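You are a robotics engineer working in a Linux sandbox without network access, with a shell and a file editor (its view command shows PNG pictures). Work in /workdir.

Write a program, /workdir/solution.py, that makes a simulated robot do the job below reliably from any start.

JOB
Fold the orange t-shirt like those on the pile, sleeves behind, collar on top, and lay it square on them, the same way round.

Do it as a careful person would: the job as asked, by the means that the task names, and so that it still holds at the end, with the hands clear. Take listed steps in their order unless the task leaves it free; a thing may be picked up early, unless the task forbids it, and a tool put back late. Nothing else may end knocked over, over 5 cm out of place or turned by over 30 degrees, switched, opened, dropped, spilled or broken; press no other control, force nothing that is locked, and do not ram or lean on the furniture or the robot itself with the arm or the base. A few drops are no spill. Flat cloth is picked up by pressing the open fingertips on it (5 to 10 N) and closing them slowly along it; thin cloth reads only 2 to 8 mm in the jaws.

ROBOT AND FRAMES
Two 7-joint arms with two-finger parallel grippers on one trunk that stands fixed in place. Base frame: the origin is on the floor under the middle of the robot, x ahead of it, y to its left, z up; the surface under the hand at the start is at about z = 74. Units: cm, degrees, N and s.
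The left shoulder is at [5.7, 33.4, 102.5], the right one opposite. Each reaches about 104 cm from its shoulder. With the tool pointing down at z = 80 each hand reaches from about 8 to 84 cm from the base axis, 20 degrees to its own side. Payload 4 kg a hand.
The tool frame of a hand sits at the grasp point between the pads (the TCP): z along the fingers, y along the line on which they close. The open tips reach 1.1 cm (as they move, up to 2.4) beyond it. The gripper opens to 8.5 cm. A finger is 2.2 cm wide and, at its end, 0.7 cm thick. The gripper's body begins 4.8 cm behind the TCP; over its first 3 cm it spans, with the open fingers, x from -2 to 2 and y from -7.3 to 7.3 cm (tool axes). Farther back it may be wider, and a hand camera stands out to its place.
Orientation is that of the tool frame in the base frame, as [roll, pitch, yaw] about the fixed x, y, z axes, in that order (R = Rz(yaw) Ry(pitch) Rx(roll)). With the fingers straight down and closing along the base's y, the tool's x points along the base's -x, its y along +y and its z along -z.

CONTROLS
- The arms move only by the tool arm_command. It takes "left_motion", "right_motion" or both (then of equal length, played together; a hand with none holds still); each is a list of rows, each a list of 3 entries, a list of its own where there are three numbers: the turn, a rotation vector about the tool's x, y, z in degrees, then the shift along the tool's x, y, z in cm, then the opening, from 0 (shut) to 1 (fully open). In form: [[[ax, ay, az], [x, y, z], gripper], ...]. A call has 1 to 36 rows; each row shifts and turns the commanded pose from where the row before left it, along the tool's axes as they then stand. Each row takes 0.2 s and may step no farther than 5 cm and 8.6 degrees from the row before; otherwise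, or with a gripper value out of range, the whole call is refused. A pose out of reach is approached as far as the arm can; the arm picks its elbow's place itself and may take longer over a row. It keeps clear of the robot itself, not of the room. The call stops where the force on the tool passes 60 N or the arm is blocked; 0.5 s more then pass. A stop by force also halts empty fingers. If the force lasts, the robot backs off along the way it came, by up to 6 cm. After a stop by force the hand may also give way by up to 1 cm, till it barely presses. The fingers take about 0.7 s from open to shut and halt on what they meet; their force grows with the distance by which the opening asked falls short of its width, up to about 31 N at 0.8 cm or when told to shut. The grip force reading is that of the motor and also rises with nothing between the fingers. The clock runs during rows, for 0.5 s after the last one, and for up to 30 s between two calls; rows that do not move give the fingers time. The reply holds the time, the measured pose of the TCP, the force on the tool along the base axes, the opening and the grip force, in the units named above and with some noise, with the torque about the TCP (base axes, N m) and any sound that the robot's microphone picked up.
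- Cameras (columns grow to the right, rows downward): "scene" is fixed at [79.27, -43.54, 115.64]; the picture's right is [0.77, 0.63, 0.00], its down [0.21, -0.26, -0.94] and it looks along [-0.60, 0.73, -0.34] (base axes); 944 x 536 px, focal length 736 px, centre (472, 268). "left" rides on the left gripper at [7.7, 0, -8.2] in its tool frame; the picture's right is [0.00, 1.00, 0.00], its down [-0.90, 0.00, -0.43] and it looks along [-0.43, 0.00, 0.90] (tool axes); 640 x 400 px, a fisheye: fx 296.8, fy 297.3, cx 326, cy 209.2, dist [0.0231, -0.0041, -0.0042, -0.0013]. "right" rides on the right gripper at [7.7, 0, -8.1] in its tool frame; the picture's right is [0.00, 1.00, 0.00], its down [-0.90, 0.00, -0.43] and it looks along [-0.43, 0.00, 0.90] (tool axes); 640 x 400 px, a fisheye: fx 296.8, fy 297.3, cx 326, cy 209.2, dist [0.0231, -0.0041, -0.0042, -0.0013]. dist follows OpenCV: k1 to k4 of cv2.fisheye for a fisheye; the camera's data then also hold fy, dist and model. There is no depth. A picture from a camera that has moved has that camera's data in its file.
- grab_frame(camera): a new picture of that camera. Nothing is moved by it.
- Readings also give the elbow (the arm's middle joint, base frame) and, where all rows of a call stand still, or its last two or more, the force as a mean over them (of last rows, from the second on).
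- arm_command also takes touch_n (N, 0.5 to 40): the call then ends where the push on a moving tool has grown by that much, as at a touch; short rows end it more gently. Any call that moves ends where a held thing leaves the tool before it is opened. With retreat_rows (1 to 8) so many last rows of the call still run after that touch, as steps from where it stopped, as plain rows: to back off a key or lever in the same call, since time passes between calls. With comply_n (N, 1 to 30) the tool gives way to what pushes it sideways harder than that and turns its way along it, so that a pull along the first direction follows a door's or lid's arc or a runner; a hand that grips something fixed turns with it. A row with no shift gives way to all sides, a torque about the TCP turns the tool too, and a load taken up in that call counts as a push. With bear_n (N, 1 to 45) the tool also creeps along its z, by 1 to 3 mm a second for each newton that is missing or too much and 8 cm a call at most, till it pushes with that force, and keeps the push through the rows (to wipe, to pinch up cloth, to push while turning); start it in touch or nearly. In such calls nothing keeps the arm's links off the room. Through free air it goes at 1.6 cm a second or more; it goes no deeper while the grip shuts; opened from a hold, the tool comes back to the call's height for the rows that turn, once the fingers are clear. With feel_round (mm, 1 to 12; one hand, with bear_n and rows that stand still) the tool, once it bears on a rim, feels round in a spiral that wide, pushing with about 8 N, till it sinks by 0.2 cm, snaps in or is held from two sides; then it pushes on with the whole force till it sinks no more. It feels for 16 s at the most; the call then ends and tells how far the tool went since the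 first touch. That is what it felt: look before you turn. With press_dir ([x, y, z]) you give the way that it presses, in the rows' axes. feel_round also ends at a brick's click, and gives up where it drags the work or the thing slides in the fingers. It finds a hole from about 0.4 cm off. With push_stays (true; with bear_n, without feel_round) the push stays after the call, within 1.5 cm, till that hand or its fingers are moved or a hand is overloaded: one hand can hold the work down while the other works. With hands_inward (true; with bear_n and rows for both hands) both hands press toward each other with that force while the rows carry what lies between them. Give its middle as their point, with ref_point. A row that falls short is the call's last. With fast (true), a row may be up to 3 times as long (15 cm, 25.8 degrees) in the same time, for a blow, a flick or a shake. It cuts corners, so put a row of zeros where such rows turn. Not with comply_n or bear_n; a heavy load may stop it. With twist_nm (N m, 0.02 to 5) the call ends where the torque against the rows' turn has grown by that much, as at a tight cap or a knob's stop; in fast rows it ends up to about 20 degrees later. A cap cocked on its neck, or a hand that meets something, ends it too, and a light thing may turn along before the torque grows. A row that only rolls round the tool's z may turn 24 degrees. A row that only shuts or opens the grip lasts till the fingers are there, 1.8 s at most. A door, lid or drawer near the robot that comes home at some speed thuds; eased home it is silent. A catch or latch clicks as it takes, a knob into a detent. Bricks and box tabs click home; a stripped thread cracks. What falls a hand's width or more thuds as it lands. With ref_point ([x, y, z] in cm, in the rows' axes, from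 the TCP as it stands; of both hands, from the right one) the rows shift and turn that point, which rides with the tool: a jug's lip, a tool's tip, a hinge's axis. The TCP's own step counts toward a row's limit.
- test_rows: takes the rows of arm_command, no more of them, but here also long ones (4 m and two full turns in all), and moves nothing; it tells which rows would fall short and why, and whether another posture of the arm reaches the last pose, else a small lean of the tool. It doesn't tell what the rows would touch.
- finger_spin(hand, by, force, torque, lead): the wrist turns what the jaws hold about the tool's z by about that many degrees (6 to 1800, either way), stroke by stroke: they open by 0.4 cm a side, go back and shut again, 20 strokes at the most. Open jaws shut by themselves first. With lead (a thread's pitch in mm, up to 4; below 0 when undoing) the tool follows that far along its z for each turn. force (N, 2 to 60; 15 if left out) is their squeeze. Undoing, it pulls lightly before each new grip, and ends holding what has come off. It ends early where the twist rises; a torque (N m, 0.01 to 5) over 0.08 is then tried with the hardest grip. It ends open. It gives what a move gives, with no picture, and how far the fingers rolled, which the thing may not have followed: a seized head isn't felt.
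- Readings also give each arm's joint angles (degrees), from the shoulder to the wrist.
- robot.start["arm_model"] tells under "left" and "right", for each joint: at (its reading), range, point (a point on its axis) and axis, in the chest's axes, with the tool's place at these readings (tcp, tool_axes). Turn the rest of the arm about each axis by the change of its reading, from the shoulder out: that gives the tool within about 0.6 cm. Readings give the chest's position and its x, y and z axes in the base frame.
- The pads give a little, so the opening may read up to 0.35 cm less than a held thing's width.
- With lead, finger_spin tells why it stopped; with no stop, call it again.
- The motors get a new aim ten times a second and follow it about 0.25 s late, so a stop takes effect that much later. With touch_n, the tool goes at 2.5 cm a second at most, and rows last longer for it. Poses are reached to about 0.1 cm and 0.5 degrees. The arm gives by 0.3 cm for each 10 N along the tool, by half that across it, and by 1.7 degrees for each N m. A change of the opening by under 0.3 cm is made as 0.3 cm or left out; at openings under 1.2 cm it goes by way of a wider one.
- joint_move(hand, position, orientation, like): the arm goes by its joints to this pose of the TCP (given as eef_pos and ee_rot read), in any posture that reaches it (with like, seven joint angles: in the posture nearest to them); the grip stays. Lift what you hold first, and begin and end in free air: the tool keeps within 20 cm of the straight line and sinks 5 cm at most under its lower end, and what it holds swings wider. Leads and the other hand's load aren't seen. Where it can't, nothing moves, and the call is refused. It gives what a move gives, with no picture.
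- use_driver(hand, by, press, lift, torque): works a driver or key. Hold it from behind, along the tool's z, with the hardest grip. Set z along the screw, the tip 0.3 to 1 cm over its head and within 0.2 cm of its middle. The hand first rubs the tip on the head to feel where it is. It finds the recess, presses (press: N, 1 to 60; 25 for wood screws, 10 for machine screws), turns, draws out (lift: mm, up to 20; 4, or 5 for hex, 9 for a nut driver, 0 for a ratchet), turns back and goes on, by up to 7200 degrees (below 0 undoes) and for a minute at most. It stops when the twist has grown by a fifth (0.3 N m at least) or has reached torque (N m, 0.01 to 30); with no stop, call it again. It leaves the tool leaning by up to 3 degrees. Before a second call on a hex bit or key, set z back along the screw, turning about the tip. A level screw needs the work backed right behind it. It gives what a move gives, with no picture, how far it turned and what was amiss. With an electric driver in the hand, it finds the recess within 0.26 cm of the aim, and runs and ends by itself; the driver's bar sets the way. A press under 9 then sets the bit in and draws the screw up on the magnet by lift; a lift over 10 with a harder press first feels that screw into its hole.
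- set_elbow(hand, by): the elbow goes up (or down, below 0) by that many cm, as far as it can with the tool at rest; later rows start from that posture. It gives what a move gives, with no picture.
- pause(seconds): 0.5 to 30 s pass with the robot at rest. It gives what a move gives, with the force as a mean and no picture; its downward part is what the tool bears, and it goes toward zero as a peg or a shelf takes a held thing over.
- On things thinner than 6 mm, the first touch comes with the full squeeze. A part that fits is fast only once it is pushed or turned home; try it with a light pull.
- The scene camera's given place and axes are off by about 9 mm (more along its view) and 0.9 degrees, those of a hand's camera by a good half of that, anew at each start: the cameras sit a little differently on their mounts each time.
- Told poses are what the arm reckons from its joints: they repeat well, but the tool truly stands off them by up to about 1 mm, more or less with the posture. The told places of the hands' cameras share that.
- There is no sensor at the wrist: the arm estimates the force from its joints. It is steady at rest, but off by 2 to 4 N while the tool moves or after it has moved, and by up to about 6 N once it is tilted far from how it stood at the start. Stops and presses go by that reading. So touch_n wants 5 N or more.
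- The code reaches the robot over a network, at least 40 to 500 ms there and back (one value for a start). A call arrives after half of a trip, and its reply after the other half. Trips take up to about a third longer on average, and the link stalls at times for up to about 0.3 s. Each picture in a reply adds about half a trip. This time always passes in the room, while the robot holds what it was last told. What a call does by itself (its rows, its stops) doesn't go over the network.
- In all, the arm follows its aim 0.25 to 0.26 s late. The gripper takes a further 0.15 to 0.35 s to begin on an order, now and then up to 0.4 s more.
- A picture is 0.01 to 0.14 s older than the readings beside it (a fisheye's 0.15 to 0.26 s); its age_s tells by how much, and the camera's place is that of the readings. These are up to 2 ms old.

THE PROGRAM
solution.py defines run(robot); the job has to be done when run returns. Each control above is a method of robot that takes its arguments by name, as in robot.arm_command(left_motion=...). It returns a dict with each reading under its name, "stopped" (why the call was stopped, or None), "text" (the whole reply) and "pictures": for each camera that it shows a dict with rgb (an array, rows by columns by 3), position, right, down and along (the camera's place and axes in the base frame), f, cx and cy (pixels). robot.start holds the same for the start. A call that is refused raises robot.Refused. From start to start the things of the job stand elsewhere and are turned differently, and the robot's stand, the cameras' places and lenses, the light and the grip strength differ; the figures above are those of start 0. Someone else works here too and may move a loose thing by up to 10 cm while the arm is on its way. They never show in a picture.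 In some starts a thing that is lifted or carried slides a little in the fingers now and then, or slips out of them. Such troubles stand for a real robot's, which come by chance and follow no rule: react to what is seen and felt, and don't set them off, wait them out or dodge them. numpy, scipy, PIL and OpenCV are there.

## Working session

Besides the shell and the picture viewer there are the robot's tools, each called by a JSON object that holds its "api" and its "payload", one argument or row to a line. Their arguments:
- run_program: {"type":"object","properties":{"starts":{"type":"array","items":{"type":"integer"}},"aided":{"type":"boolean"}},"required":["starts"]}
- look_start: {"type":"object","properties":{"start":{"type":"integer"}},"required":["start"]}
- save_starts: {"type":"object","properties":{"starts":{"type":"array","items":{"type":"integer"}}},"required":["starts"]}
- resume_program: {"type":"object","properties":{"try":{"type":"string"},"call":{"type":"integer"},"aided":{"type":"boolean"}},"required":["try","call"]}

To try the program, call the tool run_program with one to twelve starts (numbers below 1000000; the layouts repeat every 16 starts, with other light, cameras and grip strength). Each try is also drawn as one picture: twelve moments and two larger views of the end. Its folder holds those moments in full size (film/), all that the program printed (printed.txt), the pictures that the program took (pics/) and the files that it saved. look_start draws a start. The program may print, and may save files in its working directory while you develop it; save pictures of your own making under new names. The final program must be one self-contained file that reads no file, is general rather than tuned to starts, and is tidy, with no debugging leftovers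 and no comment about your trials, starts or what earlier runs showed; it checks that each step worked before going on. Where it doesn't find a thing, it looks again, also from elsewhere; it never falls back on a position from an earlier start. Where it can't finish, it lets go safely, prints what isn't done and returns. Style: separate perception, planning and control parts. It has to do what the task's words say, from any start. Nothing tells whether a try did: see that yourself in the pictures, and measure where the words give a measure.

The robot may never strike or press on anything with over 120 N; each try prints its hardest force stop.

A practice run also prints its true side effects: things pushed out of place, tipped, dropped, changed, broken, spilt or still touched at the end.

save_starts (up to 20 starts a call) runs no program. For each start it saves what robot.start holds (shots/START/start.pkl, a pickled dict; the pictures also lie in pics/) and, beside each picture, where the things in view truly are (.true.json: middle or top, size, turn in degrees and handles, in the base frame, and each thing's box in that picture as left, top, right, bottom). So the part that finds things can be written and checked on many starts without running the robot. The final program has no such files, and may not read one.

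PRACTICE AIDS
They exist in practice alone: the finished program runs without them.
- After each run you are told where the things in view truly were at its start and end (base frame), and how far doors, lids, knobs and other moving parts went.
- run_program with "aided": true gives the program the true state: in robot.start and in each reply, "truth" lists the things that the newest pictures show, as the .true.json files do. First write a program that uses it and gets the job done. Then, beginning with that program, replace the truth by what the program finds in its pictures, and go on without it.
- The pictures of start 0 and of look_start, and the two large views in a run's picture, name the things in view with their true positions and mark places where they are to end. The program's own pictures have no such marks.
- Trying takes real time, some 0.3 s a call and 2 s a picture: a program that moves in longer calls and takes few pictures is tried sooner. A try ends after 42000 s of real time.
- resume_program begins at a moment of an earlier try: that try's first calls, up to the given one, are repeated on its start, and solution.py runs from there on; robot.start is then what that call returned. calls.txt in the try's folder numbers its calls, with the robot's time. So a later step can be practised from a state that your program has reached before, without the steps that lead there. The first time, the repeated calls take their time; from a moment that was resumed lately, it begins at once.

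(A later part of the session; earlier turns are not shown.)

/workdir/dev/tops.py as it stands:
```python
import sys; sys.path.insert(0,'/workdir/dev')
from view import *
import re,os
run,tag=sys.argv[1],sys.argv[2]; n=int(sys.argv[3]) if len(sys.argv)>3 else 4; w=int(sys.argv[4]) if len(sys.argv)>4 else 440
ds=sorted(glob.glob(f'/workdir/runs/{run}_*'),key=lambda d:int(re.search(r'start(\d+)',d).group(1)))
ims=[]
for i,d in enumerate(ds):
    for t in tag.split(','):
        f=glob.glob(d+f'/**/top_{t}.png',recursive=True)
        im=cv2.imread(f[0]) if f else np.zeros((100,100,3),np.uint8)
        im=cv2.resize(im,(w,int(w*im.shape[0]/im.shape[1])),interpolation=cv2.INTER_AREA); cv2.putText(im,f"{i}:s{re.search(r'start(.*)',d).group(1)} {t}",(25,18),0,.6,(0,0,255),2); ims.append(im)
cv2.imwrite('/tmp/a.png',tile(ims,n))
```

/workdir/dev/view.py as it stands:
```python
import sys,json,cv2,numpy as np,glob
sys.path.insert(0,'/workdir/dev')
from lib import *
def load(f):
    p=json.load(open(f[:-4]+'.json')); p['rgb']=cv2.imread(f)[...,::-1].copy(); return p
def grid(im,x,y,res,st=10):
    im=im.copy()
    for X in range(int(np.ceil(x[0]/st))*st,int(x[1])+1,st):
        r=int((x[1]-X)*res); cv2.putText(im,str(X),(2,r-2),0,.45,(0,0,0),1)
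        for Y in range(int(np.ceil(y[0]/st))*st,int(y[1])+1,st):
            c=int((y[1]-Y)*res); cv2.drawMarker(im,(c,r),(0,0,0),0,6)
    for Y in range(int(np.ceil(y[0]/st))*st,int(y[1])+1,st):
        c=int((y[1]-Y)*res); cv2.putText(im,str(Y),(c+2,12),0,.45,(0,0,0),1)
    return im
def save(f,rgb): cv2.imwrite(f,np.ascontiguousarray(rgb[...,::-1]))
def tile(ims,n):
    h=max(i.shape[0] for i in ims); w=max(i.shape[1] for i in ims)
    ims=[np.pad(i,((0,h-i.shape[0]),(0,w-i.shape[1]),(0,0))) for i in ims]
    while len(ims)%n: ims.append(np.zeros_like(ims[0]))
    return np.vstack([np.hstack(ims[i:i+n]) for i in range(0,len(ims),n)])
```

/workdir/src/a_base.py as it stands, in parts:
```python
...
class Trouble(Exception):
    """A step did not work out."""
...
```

{"api": "run_program", "payload": {
  "starts": [0,1,2,3,5,6,9,10,11,13,14,15],
  "aided": true
}}

```text
start 0: the program ran to its end; ended at 174 s after 77 calls; force stops 0; side effects: none; picture: runs/023_start0/film.png
truly, at the start (base frame, cm): orange t-shirt middle [39.6, 1.7, 74.9], its own corners (two of the hem, then the upper outer ends) [[42.4, 3.5, 74.8], [49.3, 11.9, 75.5], [49.6, -20.0, 74.1], [49.1, 9.2, 74.8]], the middle of its top edge [51.7, 5.7, 74.2], 46% lying open; o letter block middle [45.8, -33.0, 77.1], turned -109.0 degrees; w letter block middle [38.0, -33.0, 77.1], turned -88.0 degrees; h letter block middle [53.6, -33.0, 77.1], turned -99.0 degrees; r letter block middle [45.8, -40.5, 77.1], turned 83.0 degrees; p letter block middle [38.0, -40.5, 77.1], turned -75.0 degrees; e letter block middle [53.6, -40.5, 77.1], turned -95.0 degrees; folded orange t-shirt middle [70.8, -4.6, 77.1], turned -79.0 degrees; folded orange t-shirt middle [71.8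, -3.4, 75.0], turned -81.0 degrees
truly, at the end (base frame, cm): orange t-shirt middle [69.8, -4.7, 79.4], its own corners (two of the hem, then the upper outer ends) [[77.4, 2.7, 78.7], [80.0, -6.6, 79.2], [73.2, 0.2, 80.3], [74.3, -5.1, 78.7]], the middle of its top edge [81.0, -2.1, 78.3], 28% lying open; h letter block middle [53.6, -33.0, 77.1], turned -99.0 degrees; o letter block middle [45.8, -33.0, 77.1], turned -109.0 degrees; folded orange t-shirt middle [70.8, -4.6, 77.1], turned -79.0 degrees; folded orange t-shirt middle [71.8, -3.4, 75.0], turned -81.0 degrees; e letter block middle [53.6, -40.5, 77.1], turned -95.0 degrees; w letter block middle [38.0, -33.0, 77.1], turned -88.0 degrees; r letter block middle [45.8, -40.5, 77.1], turned 83.0 degrees; p letter block middle [38.0, -40.5, 77.1], turned -75.0 degrees; e letter block middle [53.6, -48.0, 77.1], turned -83.0 degrees; stepped sign base middle [64.0, -48.0, 78.1], turned -90.0 degrees; r letter block middle [45.8, -48.0, 77.1], turned -82.0 degrees; e letter block middle [38.0, -48.0, 77.1], turned 95.0 degrees

start 1: the program ran to its end; ended at 161 s after 77 calls; force stops 0; side effects: none; picture: runs/023_start1/film.png
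truly, at the start (base frame, cm): orange t-shirt middle [39.8, -3.9, 74.9], its own corners (two of the hem, then the upper outer ends) [[42.8, -2.6, 74.8], [51.2, 4.5, 75.5], [45.8, -27.0, 74.1], [50.5, 1.9, 74.8]], the middle of its top edge [52.5, -2.0, 74.2], 46% lying open; o letter block middle [45.8, -38.0, 77.1], turned -109.0 degrees; h letter block middle [53.6, -38.0, 77.1], turned -99.0 degrees; w letter block middle [38.0, -38.0, 77.1], turned -88.0 degrees; r letter block middle [45.8, -45.5, 77.1], turned 83.0 degrees; e letter block middle [53.6, -45.5, 77.1], turned -95.0 degrees; p letter block middle [38.0, -45.5, 77.1], turned -75.0 degrees; r letter block middle [45.8, -53.0, 77.1], turned -82.0 degrees; e letter block middle [53.6, -53.0, 77.1], turned -83.0 degrees; e letter block middle [38.0, -53.0, 77.1], turned 95.0 degrees; folded orange t-shirt middle [72.0, -5.2, 77.1], turned -106.0 degrees; stepped sign base middle [64.0, -53.0, 78.1], turned -90.0 degrees; folded orange t-shirt middle [73.0, -5.2, 75.0], turned -109.0 degrees; t letter block middle [53.6, -60.5, 77.1], turned -92.0 degrees
truly, at the end (base frame, cm): orange t-shirt middle [70.8, -4.5, 79.5], its own corners (two of the hem, then the upper outer ends) [[81.1, -2.7, 79.2], [77.1, -12.7, 78.7], [76.4, -1.6, 80.1], [73.2, -9.6, 79.3]], the middle of its top edge [82.0, -7.7, 78.4], 27% lying open; folded orange t-shirt middle [72.0, -5.2, 77.1], turned -106.0 degrees; h letter block middle [53.6, -38.0, 77.1], turned -99.0 degrees; folded orange t-shirt middle [73.0, -5.2, 75.0], turned -109.0 degrees; o letter block middle [45.8, -38.0, 77.1], turned -109.0 degrees; e letter block middle [53.6, -45.5, 77.1], turned -95.0 degrees; w letter block middle [38.0, -38.0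, 77.1], turned -88.0 degrees; r letter block middle [45.8, -45.5, 77.1], turned 83.0 degrees; p letter block middle [38.0, -45.5, 77.1], turned -75.0 degrees; e letter block middle [53.6, -53.0, 77.1], turned -83.0 degrees; stepped sign base middle [64.0, -53.0, 78.1], turned -90.0 degrees

start 2: the program ran to its end; ended at 177 s after 77 calls; force stops 0; side effects: none; picture: runs/023_start2/film.png
truly, at the start (base frame, cm): orange t-shirt middle [38.0, -4.5, 74.9], its own corners (two of the hem, then the upper outer ends) [[40.8, -2.9, 74.8], [48.5, 4.9, 75.6], [46.0, -27.0, 74.1], [48.1, 2.2, 74.8]], the middle of its top edge [50.4, -1.4, 74.2], 46% lying open; h letter block middle [53.6, -38.0, 77.1], turned -99.0 degrees; o letter block middle [45.8, -38.0, 77.1], turned -109.0 degrees; w letter block middle [38.0, -38.0, 77.1], turned -88.0 degrees; e letter block middle [53.6, -45.5, 77.1], turned -95.0 degrees; r letter block middle [45.8, -45.5, 77.1], turned 83.0 degrees; folded orange t-shirt middle [71.8, -11.9, 77.1], turned -71.0 degrees; p letter block middle [38.0, -45.5, 77.1], turned -75.0 degrees; folded orange t-shirt middle [72.6, -11.0, 75.0], turned -73.0 degrees; r letter block middle [45.8, -53.0, 77.1], turned -82.0 degrees; e letter block middle [53.6, -53.0, 77.1], turned -83.0 degrees; e letter block middle [38.0, -53.0, 77.1], turned 96.0 degrees; yellow bar towel middle [70.6, 50.1, 74.4], its own corners [[65.9, 68.7, 74.1], [73.0, 55.1, 74.3], [72.6, 42.0, 74.3], [65.7, 62.0, 74.2]], 44% lying open
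truly, at the end (base frame, cm): orange t-shirt middle [71.2, -12.0, 79.5], its own corners (two of the hem, then the upper outer ends) [[78.5, -6.5, 78.8], [81.6, -12.4, 78.7], [73.3, -6.0, 81.1], [75.1, -13.0, 78.9]], the middle of its top edge [81.9, -8.0, 78.3], 27% lying open; h letter block middle [53.6, -38.0, 77.1], turned -99.0 degrees; o letter block middle [45.8, -38.0, 77.1], turned -109.0 degrees; folded orange t-shirt middle [71.8, -11.9, 77.1], turned -71.0 degrees; e letter block middle [53.6, -45.5, 77.1], turned -95.0 degrees; folded orange t-shirt middle [72.6, -11.0, 75.0], turned -73.0 degrees; w letter block middle [38.0, -38.0, 77.1], turned -88.0 degrees; r letter block middle [45.8, -45.5, 77.1], turned 83.0 degrees; p letter block middle [38.0, -45.5, 77.1], turned -75.0 degrees; e letter block middle [53.6, -53.0, 77.1], turned -83.0 degrees; stepped sign base middle [64.0, -53.0, 78.1], turned -90.0 degrees; r letter block middle [45.8, -53.0, 77.1], turned -82.0 degrees; e letter block middle [38.0, -53.0, 77.1], turned 96.0 degrees; t letter block middle [53.6, -60.5, 77.1], turned -92.0 degrees

start 3: the program ran to its end; ended at 152 s after 77 calls; force stops 0; side effects: none; picture: runs/023_start3/film.png
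truly, at the start (base frame, cm): orange t-shirt middle [42.1, 5.6, 74.9], its own corners (two of the hem, then the upper outer ends) [[44.9, 7.2, 74.8], [52.7, 14.9, 75.6], [50.1, -16.9, 74.1], [52.2, 12.3, 74.8]], the middle of its top edge [54.5, 8.6, 74.2], 46% lying open; yellow bar towel middle [70.6, 50.0, 74.4], its own corners [[65.9, 68.7, 74.1], [73.0, 55.0, 74.3], [72.6, 41.9, 74.3], [65.7, 62.0, 74.2]], 44% lying open; o letter block middle [45.8, -38.0, 77.1], turned -109.0 degrees; w letter block middle [38.0, -38.0, 77.1], turned -88.0 degrees; h letter block middle [53.6, -38.0, 77.1], turned -99.0 degrees; p letter block middle [38.0, -45.5, 77.1], turned -75.0 degrees; r letter block middle [45.8, -45.5, 77.1], turned 83.0 degrees; e letter block middle [53.6, -45.5, 77.1], turned -95.0 degrees; folded orange t-shirt middle [71.8, -7.1, 77.1], turned -65.0 degrees
truly, at the end (base frame, cm): orange t-shirt middle [70.3, -7.9, 79.5], its own corners (two of the hem, then the upper outer ends) [[76.9, -0.3, 79.1], [80.9, -7.1, 79.2], [72.8, -2.0, 80.0], [74.6, -9.4, 79.0]], the middle of its top edge [80.2, -3.0, 78.5], 27% lying open; h letter block middle [53.6, -38.0, 77.1], turned -99.0 degrees; folded orange t-shirt middle [71.5, -7.2, 77.1], turned -65.0 degrees; o letter block middle [45.8, -38.0, 77.1], turned -109.0 degrees; folded orange t-shirt middle [72.2, -6.6, 75.0], turned -67.0 degrees; e letter block middle [53.6, -45.5, 77.1], turned -95.0 degrees; w letter block middle [38.0, -38.0, 77.1], turned -88.0 degrees; r letter block middle [45.8, -45.5, 77.1], turned 83.0 degrees; p letter block middle [38.0, -45.5, 77.1], turned -75.0 degrees; e letter block middle [53.6, -53.0, 77.1], turned -83.0 degrees; stepped sign base middle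 [64.0, -53.0, 78.1], turned -90.0 degrees; r letter block middle [45.8, -53.0, 77.1], turned -82.0 degrees

start 5: the program ran to its end; ended at 163 s after 77 calls; force stops 0; side effects: none; picture: runs/023_start5/film.png
truly, at the start (base frame, cm): orange t-shirt middle [33.8, 8.5, 74.9], its own corners (two of the hem, then the upper outer ends) [[36.5, 10.2, 74.9], [43.7, 18.5, 75.5], [43.2, -13.4, 74.1], [43.4, 15.8, 74.8]], the middle of its top edge [46.0, 12.3, 74.2], 46% lying open; folded orange t-shirt middle [71.0, -0.3, 77.1], turned -68.0 degrees; h letter block middle [48.6, -28.0, 77.1], turned -99.0 degrees; folded orange t-shirt middle [71.8, 0.5, 75.0], turned -71.0 degrees; o letter block middle [40.8, -28.0, 77.1], turned -109.0 degrees; e letter block middle [48.6, -35.5, 77.1], turned -95.0 degrees; w letter block middle [33.0, -28.0, 77.1], turned -88.0 degrees; r letter block middle [40.8, -35.5, 77.1], turned 83.0 degrees; yellow bar towel middle [65.6, 60.0, 74.4], its own corners [[60.9, 78.7, 74.1], [68.0, 65.0, 74.3], [67.6, 51.9, 74.3], [60.7, 72.0, 74.2]], 44% lying open; p letter block middle [33.0, -35.5, 77.1], turned -75.0 degrees; e letter block middle [48.6, -43.0, 77.1], turned -83.0 degrees; stepped sign base middle [59.0, -43.0, 78.1], turned -90.0 degrees; r letter block middle [40.8, -43.0, 77.1], turned -82.0 degrees
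truly, at the end (base frame, cm): orange t-shirt middle [69.7, -0.9, 79.6], its own corners (two of the hem, then the upper outer ends) [[75.8, 5.3, 78.5], [79.8, -0.2, 78.6], [73.5, 4.3, 81.3], [73.0, -4.9, 79.5]], the middle of its top edge [80.1, 3.7, 78.3], 27% lying open; h letter block middle [48.6, -28.0, 77.1], turned -99.0 degrees; folded orange t-shirt middle [71.0, -0.3, 77.1], turned -68.0 degrees; o letter block middle [40.8, -28.0, 77.1], turned -109.0 degrees; folded orange t-shirt middle [71.8, 0.5, 75.0], turned -71.0 degrees; e letter block middle [48.6, -35.5, 77.1], turned -95.0 degrees; r letter block middle [40.8, -35.5, 77.1], turned 83.0 degrees; w letter block middle [33.0, -28.0, 77.1], turned -88.0 degrees; stepped sign base middle [59.0, -43.0, 78.1], turned -90.0 degrees; e letter block middle [48.6, -43.0, 77.1], turned -83.0 degrees; p letter block middle [33.0, -35.5, 77.1], turned -75.0 degrees; r letter block middle [40.8, -43.0, 77.1], turned -82.0 degrees; leaflet middle [80.9, -43.0, 87.3], turned -90.0 degrees

start 6: the program ran to its end; ended at 197 s after 77 calls; force stops 0; side effects: none; picture: runs/023_start6/film.png
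truly, at the start (base frame, cm): orange t-shirt middle [35.7, -12.6, 74.9], its own corners (two of the hem, then the upper outer ends) [[38.5, -10.8, 74.8], [45.6, -2.5, 75.5], [45.4, -34.4, 74.1], [45.3, -5.2, 74.8]], the middle of its top edge [47.8, -8.7, 74.2], 46% lying open; h letter block middle [48.6, -48.0, 77.1], turned -99.0 degrees; o letter block middle [40.8, -48.0, 77.1], turned -109.0 degrees; e letter block middle [48.6, -55.5, 77.1], turned -95.0 degrees; r letter block middle [40.8, -55.5, 77.1], turned 83.0 degrees; w letter block middle [33.0, -48.0, 77.1], turned -88.0 degrees; p letter block middle [33.0, -55.5, 77.1], turned -75.0 degrees; e letter block middle [48.6, -63.0, 77.1], turned -83.0 degrees; r letter block middle [40.8, -63.0, 77.1], turned -82.0 degrees; stepped sign base middle [59.0, -63.0, 78.1], turned -90.0 degrees; e letter block middle [33.0, -63.0, 77.1], turned 96.0 degrees; t letter block middle [48.6, -70.5, 77.1], turned -92.0 degrees; folded orange t-shirt middle [68.3, -21.0, 77.1], turned -74.0 degrees; folded orange t-shirt middle [69.2, -19.8, 75.0], turned -76.0 degrees; leaflet middle [80.9, -63.0, 87.3], turned -90.0 degrees
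truly, at the end (base frame, cm): orange t-shirt middle [67.1, -21.8, 79.5], its own corners (two of the hem, then the upper outer ends) [[72.6, -14.0, 78.3], [75.5, -23.7, 78.6], [71.2, -16.8, 80.4], [71.6, -25.0, 79.8]], the middle of its top edge [78.9, -19.6, 78.3], 29% lying open; h letter block middle [48.6, -48.0, 77.1], turned -99.0 degrees; o letter block middle [40.8, -48.0, 77.1], turned -109.0 degrees; folded orange t-shirt middle [68.3, -21.0, 77.1], turned -74.0 degrees; e letter block middle [48.6, -55.5, 77.1], turned -95.0 degrees; folded orange t-shirt middle [69.2, -19.8, 75.0], turned -76.0 degrees; w letter block middle [33.0, -48.0, 77.1], turned -88.0 degrees; r letter block middle [40.8, -55.5, 77.1], turned 83.0 degrees; e letter block middle [48.6, -63.0, 77.1], turned -83.0 degrees; p letter block middle [33.0, -55.5, 77.1], turned -75.0 degrees; stepped sign base middle [59.0, -63.0, 78.1], turned -90.0 degrees; r letter block middle [40.8, -63.0, 77.1], turned -82.0 degrees; e letter block middle [33.0, -63.0, 77.1], turned 96.0 degrees; leaflet middle [80.9, -63.0, 87.3], turned -90.0 degrees

start 9: the program ran to its end; ended at 177 s after 77 calls; force stops 0; side effects: none; picture: runs/023_start9/film.png
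truly, at the start (base frame, cm): orange t-shirt middle [34.5, 4.4, 74.9], its own corners (two of the hem, then the upper outer ends) [[37.2, 6.2, 74.8], [44.1, 14.7, 75.5], [44.7, -17.3, 74.1], [43.9, 12.0, 74.8]], the middle of its top edge [46.6, 8.5, 74.2], 46% lying open; o letter block middle [40.8, -38.0, 77.1], turned -109.0 degrees; h letter block middle [48.6, -38.0, 77.1], turned -99.0 degrees; w letter block middle [33.0, -38.0, 77.1], turned -88.0 degrees; folded orange t-shirt middle [67.2, -12.7, 77.1], turned -71.0 degrees; folded orange t-shirt middle [68.1, -11.7, 75.0], turned -74.0 degrees; r letter block middle [40.8, -45.5, 77.1], turned 83.0 degrees; e letter block middle [48.6, -45.5, 77.1], turned -95.0 degrees; p letter block middle [33.0, -45.5, 77.1], turned -75.0 degrees
truly, at the end (base frame, cm): orange t-shirt middle [65.8, -13.2, 79.6], its own corners (two of the hem, then the upper outer ends) [[71.2, -5.4, 78.3], [75.1, -14.5, 79.0], [69.0, -8.3, 80.3], [69.9, -17.4, 80.8]], the middle of its top edge [76.4, -9.7, 78.3], 28% lying open; h letter block middle [48.6, -38.0, 77.1], turned -99.0 degrees; o letter block middle [40.8, -38.0, 77.1], turned -109.0 degrees; folded orange t-shirt middle [67.2, -12.7, 77.1], turned -71.0 degrees; e letter block middle [48.6, -45.5, 77.1], turned -95.0 degrees; folded orange t-shirt middle [68.1, -11.7, 75.0], turned -74.0 degrees; r letter block middle [40.8, -45.5, 77.1], turned 83.0 degrees; w letter block middle [33.0, -38.0, 77.1], turned -88.0 degrees; p letter block middle [33.0, -45.5, 77.1], turned -75.0 degrees; e letter block middle [48.6, -53.0, 77.1], turned -83.0 degrees; stepped sign base middle [59.0, -53.0, 78.1], turned -90.0 degrees; r letter block middle [40.8, -53.0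, 77.1], turned -82.0 degrees; e letter block middle [33.0, -53.0, 77.1], turned 96.0 degrees; t letter block middle [48.6, -60.5, 77.1], turned -92.0 degrees; leaflet middle [80.9, -53.0, 87.3], turned -90.0 degrees

start 10: the program ran to its end; ended at 189 s after 77 calls; force stops 0; side effects: none; picture: runs/023_start10/film.png
truly, at the start (base frame, cm): orange t-shirt middle [38.0, 7.5, 74.9], its own corners (two of the hem, then the upper outer ends) [[40.8, 9.1, 74.8], [48.2, 17.2, 75.5], [46.8, -14.7, 74.1], [47.9, 14.5, 74.8]], the middle of its top edge [50.3, 10.9, 74.2], 46% lying open; h letter block middle [53.6, -28.0, 77.1], turned -99.0 degrees; o letter block middle [45.8, -28.0, 77.1], turned -109.0 degrees; w letter block middle [38.0, -28.0, 77.1], turned -88.0 degrees; e letter block middle [53.6, -35.5, 77.1], turned -95.0 degrees; folded orange t-shirt middle [74.1, 6.1, 77.1], turned -104.0 degrees; r letter block middle [45.8, -35.5, 77.1], turned 83.0 degrees; folded orange t-shirt middle [75.1, 6.1, 75.0], turned -106.0 degrees; p letter block middle [38.0, -35.5, 77.1], turned -75.0 degrees; yellow bar towel middle [70.6, 60.0, 74.4], its own corners [[65.9, 78.7, 74.1], [73.0, 65.0, 74.3], [72.6, 51.9, 74.3], [65.7, 72.0, 74.2]], 44% lying open; e letter block middle [53.6, -43.0, 77.1], turned -83.0 degrees; r letter block middle [45.8, -43.0, 77.1], turned -82.0 degrees; stepped sign base middle [64.0, -43.0, 78.1], turned -90.0 degrees; e letter block middle [38.0, -43.0, 77.1], turned 95.0 degrees
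truly, at the end (base frame, cm): orange t-shirt middle [73.7, 6.1, 79.5], its own corners (two of the hem, then the upper outer ends) [[82.1, 8.6, 78.8], [81.4, -3.3, 78.5], [79.9, 9.1, 80.8], [76.8, 1.7, 78.7]], the middle of its top edge [84.9, 3.2, 78.3], 28% lying open; folded orange t-shirt middle [74.1, 6.1, 77.1], turned -104.0 degrees; h letter block middle [53.6, -28.0, 77.1], turned -99.0 degrees; folded orange t-shirt middle [75.1, 6.1, 75.0], turned -106.0 degrees; o letter block middle [45.8, -28.0, 77.1], turned -109.0 degrees; e letter block middle [53.6, -35.5, 77.1], turned -95.0 degrees; w letter block middle [38.0, -28.0, 77.1], turned -88.0 degrees; r letter block middle [45.8, -35.5, 77.1], turned 83.0 degrees; p letter block middle [38.0, -35.5, 77.1], turned -75.0 degrees

start 11: the program ran to its end; ended at 158 s after 77 calls; force stops 0; side effects: none; picture: runs/023_start11/film.png
truly, at the start (base frame, cm): orange t-shirt middle [43.4, -9.7, 74.9], its own corners (two of the hem, then the upper outer ends) [[46.3, -8.2, 74.8], [54.1, -0.6, 75.5], [51.0, -32.4, 74.1], [53.6, -3.3, 74.8]], the middle of its top edge [55.8, -7.0, 74.2], 46% lying open; w letter block middle [43.0, -48.0, 77.1], turned -88.0 degrees; o letter block middle [50.8, -48.0, 77.1], turned -109.0 degrees; h letter block middle [58.6, -48.0, 77.1], turned -99.0 degrees; p letter block middle [43.0, -55.5, 77.1], turned -75.0 degrees; folded orange t-shirt middle [76.0, -12.4, 77.1], turned -81.0 degrees; r letter block middle [50.8, -55.5, 77.1], turned 83.0 degrees; folded orange t-shirt middle [77.1, -11.3, 75.0], turned -83.0 degrees; e letter block middle [58.6, -55.5, 77.1], turned -95.0 degrees
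truly, at the end (base frame, cm): orange t-shirt middle [75.1, -12.8, 79.6], its own corners (two of the hem, then the upper outer ends) [[81.6, -9.2, 78.4], [83.0, -17.8, 78.8], [79.1, -7.0, 81.1], [80.6, -15.7, 78.9]], the middle of its top edge [87.1, -11.6, 78.3], 27% lying open; folded orange t-shirt middle [76.0, -12.4, 77.1], turned -81.0 degrees; folded orange t-shirt middle [77.1, -11.3, 75.0], turned -83.0 degrees; h letter block middle [58.6, -48.0, 77.1], turned -99.0 degrees; o letter block middle [50.8, -48.0, 77.1], turned -109.0 degrees; w letter block middle [43.0, -48.0, 77.1], turned -88.0 degrees; e letter block middle [58.6, -55.5, 77.1], turned -95.0 degrees; r letter block middle [50.8, -55.5, 77.1], turned 83.0 degrees; p letter block middle [43.0, -55.5, 77.1], turned -75.0 degrees

start 13: the program ran to its end; ended at 153 s after 77 calls; force stops 0; side effects: none; picture: runs/023_start13/film.png
truly, at the start (base frame, cm): orange t-shirt middle [45.3, -2.8, 74.9], its own corners (two of the hem, then the upper outer ends) [[48.2, -1.4, 74.8], [56.3, 5.9, 75.6], [52.0, -25.7, 74.1], [55.7, 3.3, 74.8]], the middle of its top edge [57.8, -0.5, 74.2], 46% lying open; w letter block middle [43.0, -38.0, 77.1], turned -88.0 degrees; o letter block middle [50.8, -38.0, 77.1], turned -109.0 degrees; h letter block middle [58.6, -38.0, 77.1], turned -99.0 degrees; p letter block middle [43.0, -45.5, 77.1], turned -75.0 degrees; r letter block middle [50.8, -45.5, 77.1], turned 83.0 degrees; e letter block middle [58.6, -45.5, 77.1], turned -95.0 degrees
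truly, at the end (base frame, cm): orange t-shirt middle [75.3, -12.6, 79.5], its own corners (two of the hem, then the upper outer ends) [[80.6, -5.2, 78.7], [86.0, -12.8, 79.1], [78.1, -7.8, 80.8], [78.8, -11.1, 78.7]], the middle of its top edge [86.2, -8.4, 78.3], 29% lying open; h letter block middle [58.6, -38.0, 77.1], turned -99.0 degrees; o letter block middle [50.8, -38.0, 77.1], turned -109.0 degrees; folded orange t-shirt middle [76.4, -12.3, 77.1], turned -67.0 degrees; e letter block middle [58.6, -45.5, 77.1], turned -95.0 degrees; folded orange t-shirt middle [77.2, -11.6, 75.0], turned -70.0 degrees; w letter block middle [43.0, -38.0, 77.1], turned -88.0 degrees; r letter block middle [50.8, -45.5, 77.1], turned 83.0 degrees; p letter block middle [43.0, -45.5, 77.1], turned -75.0 degrees; e letter block middle [58.6, -53.0, 77.1], turned -83.0 degrees; stepped sign base middle [69.0, -53.0, 78.1], turned -90.0 degrees; r letter block middle [50.8, -53.0, 77.1], turned -82.0 degrees; e letter block middle [43.0, -53.0, 77.1], turned 95.0 degrees; t letter block middle [58.6, -60.5, 77.1], turned -92.0 degrees

start 14: the program ran to its end; ended at 179 s after 77 calls; force stops 0; side effects: none; picture: runs/023_start14/film.png
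truly, at the start (base frame, cm): orange t-shirt middle [39.2, 2.9, 74.9], its own corners (two of the hem, then the upper outer ends) [[42.0, 4.6, 74.8], [49.2, 12.9, 75.6], [48.5, -19.1, 74.1], [48.9, 10.2, 74.8]], the middle of its top edge [51.4, 6.6, 74.2], 46% lying open; h letter block middle [53.6, -38.0, 77.1], turned -99.0 degrees; o letter block middle [45.8, -38.0, 77.1], turned -109.0 degrees; w letter block middle [38.0, -38.0, 77.1], turned -88.0 degrees; folded orange t-shirt middle [72.4, -7.5, 77.1], turned -114.0 degrees; e letter block middle [53.6, -45.5, 77.1], turned -95.0 degrees; r letter block middle [45.8, -45.5, 77.1], turned 83.0 degrees; folded orange t-shirt middle [73.3, -7.0, 75.0], turned -117.0 degrees; p letter block middle [38.0, -45.5, 77.1], turned -75.0 degrees; e letter block middle [53.6, -53.0, 77.1], turned -83.0 degrees; r letter block middle [45.8, -53.0, 77.1], turned -82.0 degrees
truly, at the end (base frame, cm): orange t-shirt middle [71.2, -7.0, 79.5], its own corners (two of the hem, then the upper outer ends) [[79.4, -7.4, 78.3], [76.4, -15.4, 78.5], [78.2, -5.1, 80.9], [73.6, -11.8, 79.1]], the middle of its top edge [81.6, -12.1, 78.3], 27% lying open; h letter block middle [53.6, -38.0, 77.1], turned -99.0 degrees; folded orange t-shirt middle [72.4, -7.5, 77.1], turned -114.0 degrees; o letter block middle [45.8, -38.0, 77.1], turned -109.0 degrees; folded orange t-shirt middle [73.3, -7.0, 75.0], turned -117.0 degrees; e letter block middle [53.6, -45.5, 77.1], turned -95.0 degrees; w letter block middle [38.0, -38.0, 77.1], turned -88.0 degrees; r letter block middle [45.8, -45.5, 77.1], turned 83.0 degrees; p letter block middle [38.0, -45.5, 77.1], turned -75.0 degrees; e letter block middle [53.6, -53.0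, 77.1], turned -83.0 degrees; stepped sign base middle [64.0, -53.0, 78.1], turned -90.0 degrees; r letter block middle [45.8, -53.0, 77.1], turned -82.0 degrees

start 15: the program ran to its end; ended at 159 s after 77 calls; force stops 0; side effects: none; picture: runs/023_start15/film.png
truly, at the start (base frame, cm): orange t-shirt middle [39.9, 5.6, 74.9], its own corners (two of the hem, then the upper outer ends) [[42.8, 7.1, 74.8], [50.6, 14.7, 75.5], [47.5, -17.1, 74.1], [50.1, 12.0, 74.8]], the middle of its top edge [52.3, 8.3, 74.2], 46% lying open; o letter block middle [45.8, -33.0, 77.1], turned -109.0 degrees; w letter block middle [38.0, -33.0, 77.1], turned -88.0 degrees; h letter block middle [53.6, -33.0, 77.1], turned -99.0 degrees; r letter block middle [45.8, -40.5, 77.1], turned 83.0 degrees; p letter block middle [38.0, -40.5, 77.1], turned -75.0 degrees; e letter block middle [53.6, -40.5, 77.1], turned -95.0 degrees; folded orange t-shirt middle [74.6, -7.6, 77.1], turned -96.0 degrees; r letter block middle [45.8, -48.0, 77.1], turned -82.0 degrees; e letter block middle [38.0, -48.0, 77.1], turned 96.0 degrees; folded orange t-shirt middle [75.6, -7.9, 75.0], turned -99.0 degrees; yellow bar towel middle [70.6, 55.1, 74.4], its own corners [[65.9, 73.7, 74.1], [73.0, 60.1, 74.3], [72.6, 47.0, 74.3], [65.7, 67.0, 74.2]], 44% lying open; e letter block middle [53.6, -48.0, 77.1], turned -83.0 degrees
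truly, at the end (base frame, cm): orange t-shirt middle [73.6, -7.6, 79.5], its own corners (two of the hem, then the upper outer ends) [[82.8, -4.7, 78.5], [81.3, -13.5, 78.8], [77.2, -3.1, 80.6], [75.6, -12.3, 79.7]], the middle of its top edge [85.6, -9.0, 78.3], 27% lying open; h letter block middle [53.6, -33.0, 77.1], turned -99.0 degrees; o letter block middle [45.8, -33.0, 77.1], turned -109.0 degrees; folded orange t-shirt middle [74.6, -7.6, 77.1], turned -96.0 degrees; e letter block middle [53.6, -40.5, 77.1], turned -95.0 degrees; folded orange t-shirt middle [75.6, -7.9, 75.0], turned -99.0 degrees; r letter block middle [45.8, -40.5, 77.1], turned 83.0 degrees; w letter block middle [38.0, -33.0, 77.1], turned -88.0 degrees; stepped sign base middle [64.0, -48.0, 78.1], turned -90.0 degrees; e letter block middle [53.6, -48.0, 77.1], turned -83.0 degrees; p letter block middle [38.0, -40.5, 77.1], turned -75.0 degrees; r letter block middle [45.8, -48.0, 77.1], turned -82.0 degrees; leaflet middle [85.9, -48.0, 87.3], turned -90.0 degrees; e letter block middle [38.0, -48.0, 77.1], turned 96.0 degrees; t letter block middle [53.6, -55.5, 77.1], turned -92.0 degrees
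```

```bash
cd /workdir && cat > dev/sum.py <<'E'
import sys,glob,re,ast,numpy as np
e=ast.literal_eval
for run in sys.argv[1:]:
  for d in sorted(glob.glob(f'/workdir/runs/{run}_*'),key=lambda d:int(re.search(r'start(\d+)',d).group(1))):
    t=open(d+'/log.txt').read(); o=[d.split('start')[1]]; V=re.search(r'^V \d+ (.*)',t,re.M)
    if V: o.append(V.group(1))
    F=re.findall(r'\w flat (\[.*?\]) len,rough (\[.*?\]) sides (\[.*?\]) hem \[(.*?)\]',t); P=re.findall(r'\w parcel (\[.*?\])',t); R=re.search(r'RESULT.*centre (\[.*?\]) neck (\[.*?\]) corners (\[.*?\]\]) own (\[.*\]\]) top ([\d.]+)',t)
    if F: o+=['LR',F[0][1],'hem',F[0][3],F[-1][3],'S',e(F[-1][2])[:3]]
    o+=['w',[float(x) for p in re.findall(r'pinch call \d+ \[\(([\d.]+), .*?\), \(([\d.]+),',t)[2:] for x in p]]
    if P: o+=['P',round(e(P[-1])[2]+180-e(F[-1][0])[2]),e(P[-1])[3:]]
    if R: o+=['neck',R.group(2),'hc',[c[0] for c in e(R.group(4))[:2]],'top',R.group(5)]
    o+=re.findall(r'FINAL.*|MOVED|Trouble.*|\w*Error.*|NOTE.{90}|REFUSED.{60}',t)
    print(' '.join(map(str,o)).replace(', ',','))
E
python3 dev/sum.py 023; python3 dev/tops.py 023 d 4 400
```

```text
0 (0.2,9) (1.2,0.5,2.6) [20,0] LR [42.2,0.7] hem 3.1 3.2 S [-8.1,9.5,-7.8] w [0.47,0.4,0.81,0.68] P 6 [18.9,21.3] neck [-0.5,10.5] hc [-5.9,3.7] top 81.6 FINAL [-0.0,-0.0,2.6,0.5,-0.3,2.8]
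1 (0.2,10.5) (1.2,0.5,2.6) [0,0] LR [42.2,0.4] hem 4.1 5.7 S [-8.9,9.3,-7.8] w [0.41,0.32,0.71,0.68] P 3 [18.0,21.4] neck [-0.4,10.3] hc [-4.9,5.8] top 81.5 FINAL [-0.0,-0.3,-1.9,0.7,-0.2,2.7]
2 (0.2,9) (1.4,0.55,3.0) [20,20] LR [42.5,0.3] hem 2.9 4.0 S [-9.2,9.0,-7.4] w [0.35,0.4,0.68,0.68] P 6 [18.1,21.5] neck [-0.4,10.8] hc [-2.9,3.7] top 81.6 FINAL [0.1,0.1,1.5,-0.0,-0.6,2.9]
3 (0.2,10.5) (1.4,0.55,3.0) [20,0] LR [42.8,1.0] hem 4.0 3.2 S [-8.7,9.1,-7.8] w [0.31,0.4,0.71,0.59] P 4 [18.5,21.2] neck [-0.1,9.7] hc [-4.0,3.9] top 81.8 FINAL [0.4,-0.8,0.8,0.5,-1.2,3.1]
5 (0.2,9) (1.2,0.5,2.6) [0,0] LR [42.3,0.3] hem 3.9 5.8 S [-9.0,9.6,-8.2] w [0.48,0.39,0.76,0.73] P 5 [18.5,21.6] neck [-0.3,9.9] hc [-3.4,3.2] top 81.9 FINAL [0.5,-0.4,-0.4,0.6,-0.5,3.0]
6 (0.2,10.5) (1.2,0.5,2.6) [20,20] LR [42.7,0.2] hem 4.0 5.6 S [-9.2,8.9,-8.7] w [0.36,0.36,0.65,0.68] P 10 [19.2,22.3] neck [1.6,10.6] hc [-5.5,4.6] top 81.9 FINAL [0.8,-0.2,-1.6,0.8,-0.1,3.0]
9 (0.2,9) (1.4,0.55,3.0) [20,0] LR [42.5,0.8] hem 3.6 4.9 S [-8.9,9.5,-8.3] w [0.4,0.36,0.68,0.65] P 5 [19.6,21.7] neck [0.2,9.7] hc [-5.6,4.3] top 81.9 FINAL [0.2,-0.5,0.8,0.6,-0.7,2.8]
10 (0.2,10.5) (1.4,0.55,3.0) [0,0] LR [42.3,0.7] hem 4.4 5.3 S [-9.5,8.7,-8.1] w [0.39,0.39,0.73,0.64] P 6 [18.1,21.8] neck [0.2,11.2] hc [-4.4,7.4] top 81.6 FINAL [0.4,0.1,0.1,0.7,-0.4,2.8]
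11 (0.2,9) (1.2,0.5,2.6) [20,20] LR [42.7,0.2] hem 4.8 5.1 S [-9.3,8.3,-8.0] w [0.41,0.33,0.7,0.59] P 10 [18.1,22.2] neck [0.9,11.1] hc [-2.3,6.4] top 81.9 FINAL [0.6,-0.2,-1.4,0.0,-0.1,3.0]
13 (0.2,10.5) (1.2,0.5,2.6) [20,0] LR [42.4,0.8] hem 4.2 4.8 S [-9.0,9.3,-8.5] w [0.4,0.44,0.64,0.68] P 5 [19.0,21.8] neck [0.2,10.5] hc [-4.9,4.2] top 81.6 FINAL [0.0,-0.1,3.2,0.8,-0.1,3.0]
14 (0.2,9) (1.4,0.55,3.0) [0,0] LR [42.3,0.3] hem 3.4 3.2 S [-8.8,8.7,-8.1] w [0.31,0.39,0.7,0.62] P 4 [17.3,21.7] neck [0.5,10.3] hc [-2.9,5.6] top 81.9 FINAL [0.3,-0.3,-2.3,0.0,-0.5,3.0]
15 (0.2,10.5) (1.4,0.55,3.0) [20,20] LR [42.2,0.7] hem 5.5 6.3 S [-9.1,9.0,-8.0] w [0.4,0.4,0.75,0.88] P 7 [18.4,21.8] neck [0.2,11.1] hc [-3.7,5.2] top 82.0 FINAL [0.3,-0.1,0.9,0.1,-0.5,2.9]
```

View /tmp/a.png

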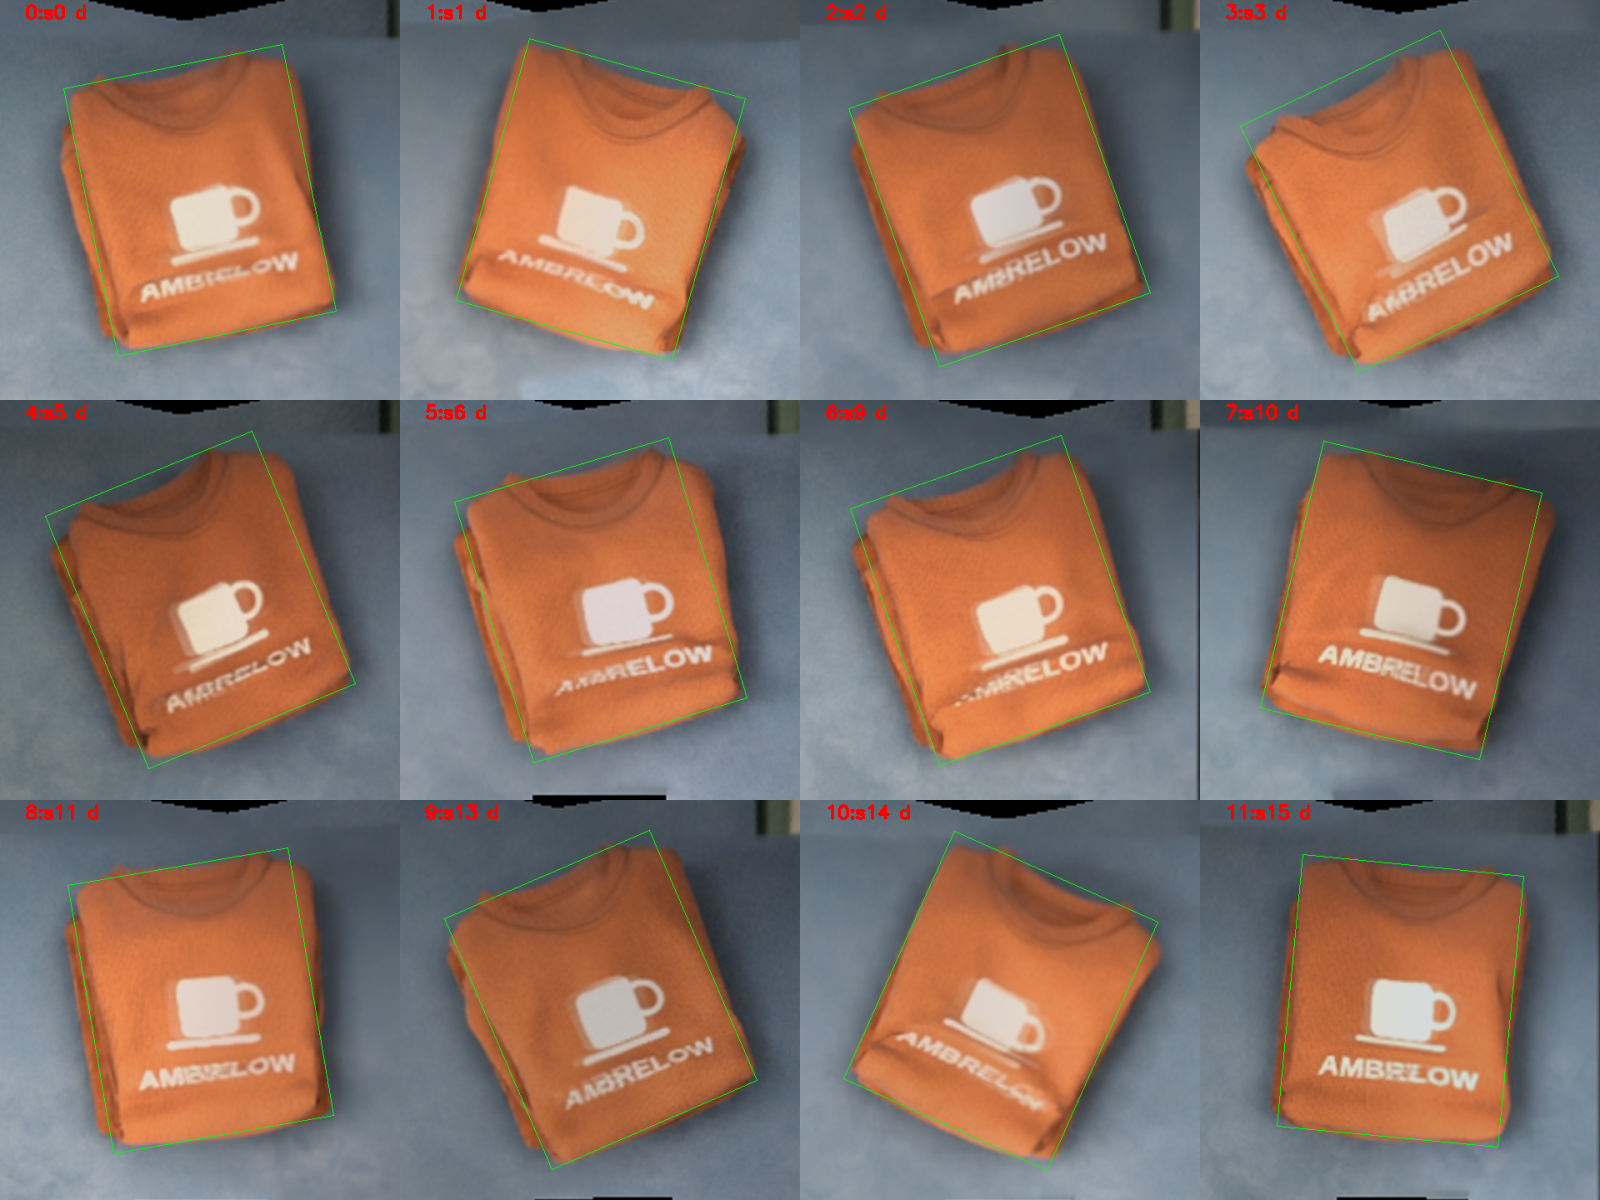

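```bash
cd /workdir && cat > dev/zoom.py <<'E'
import sys,glob,re,cv2,numpy as np; sys.path.insert(0,'/workdir/dev')
from view import tile
ds=sorted(glob.glob(f'/workdir/runs/{sys.argv[1]}_*'),key=lambda d:int(re.search(r'start(\d+)',d).group(1)))
ims=[]
for d in ds:
    for t in sys.argv[2].split(','):
        im=cv2.imread(d+f'/top_{t}.png')
        if im is None: im=np.zeros((324,384,3),np.uint8)
        c=im[82:242,170:330] if t in 'ab' else im[82:242,110:270]
        c=cv2.resize(c,(300,300),interpolation=cv2.INTER_CUBIC); g=c[...,1].astype(float); g=(128+3*(g-cv2.GaussianBlur(g,(0,0),25))).clip(0,255).astype(np.uint8); c=np.dstack([g]*3)
        cv2.putText(c,d.split('start')[1]+t,(5,18),0,.6,(0,0,255),2); ims.append(c)
cv2.imwrite('/tmp/a.png',tile(ims,6))
E
python3 dev/zoom.py 023 b,c
```

```text
(no output)
```

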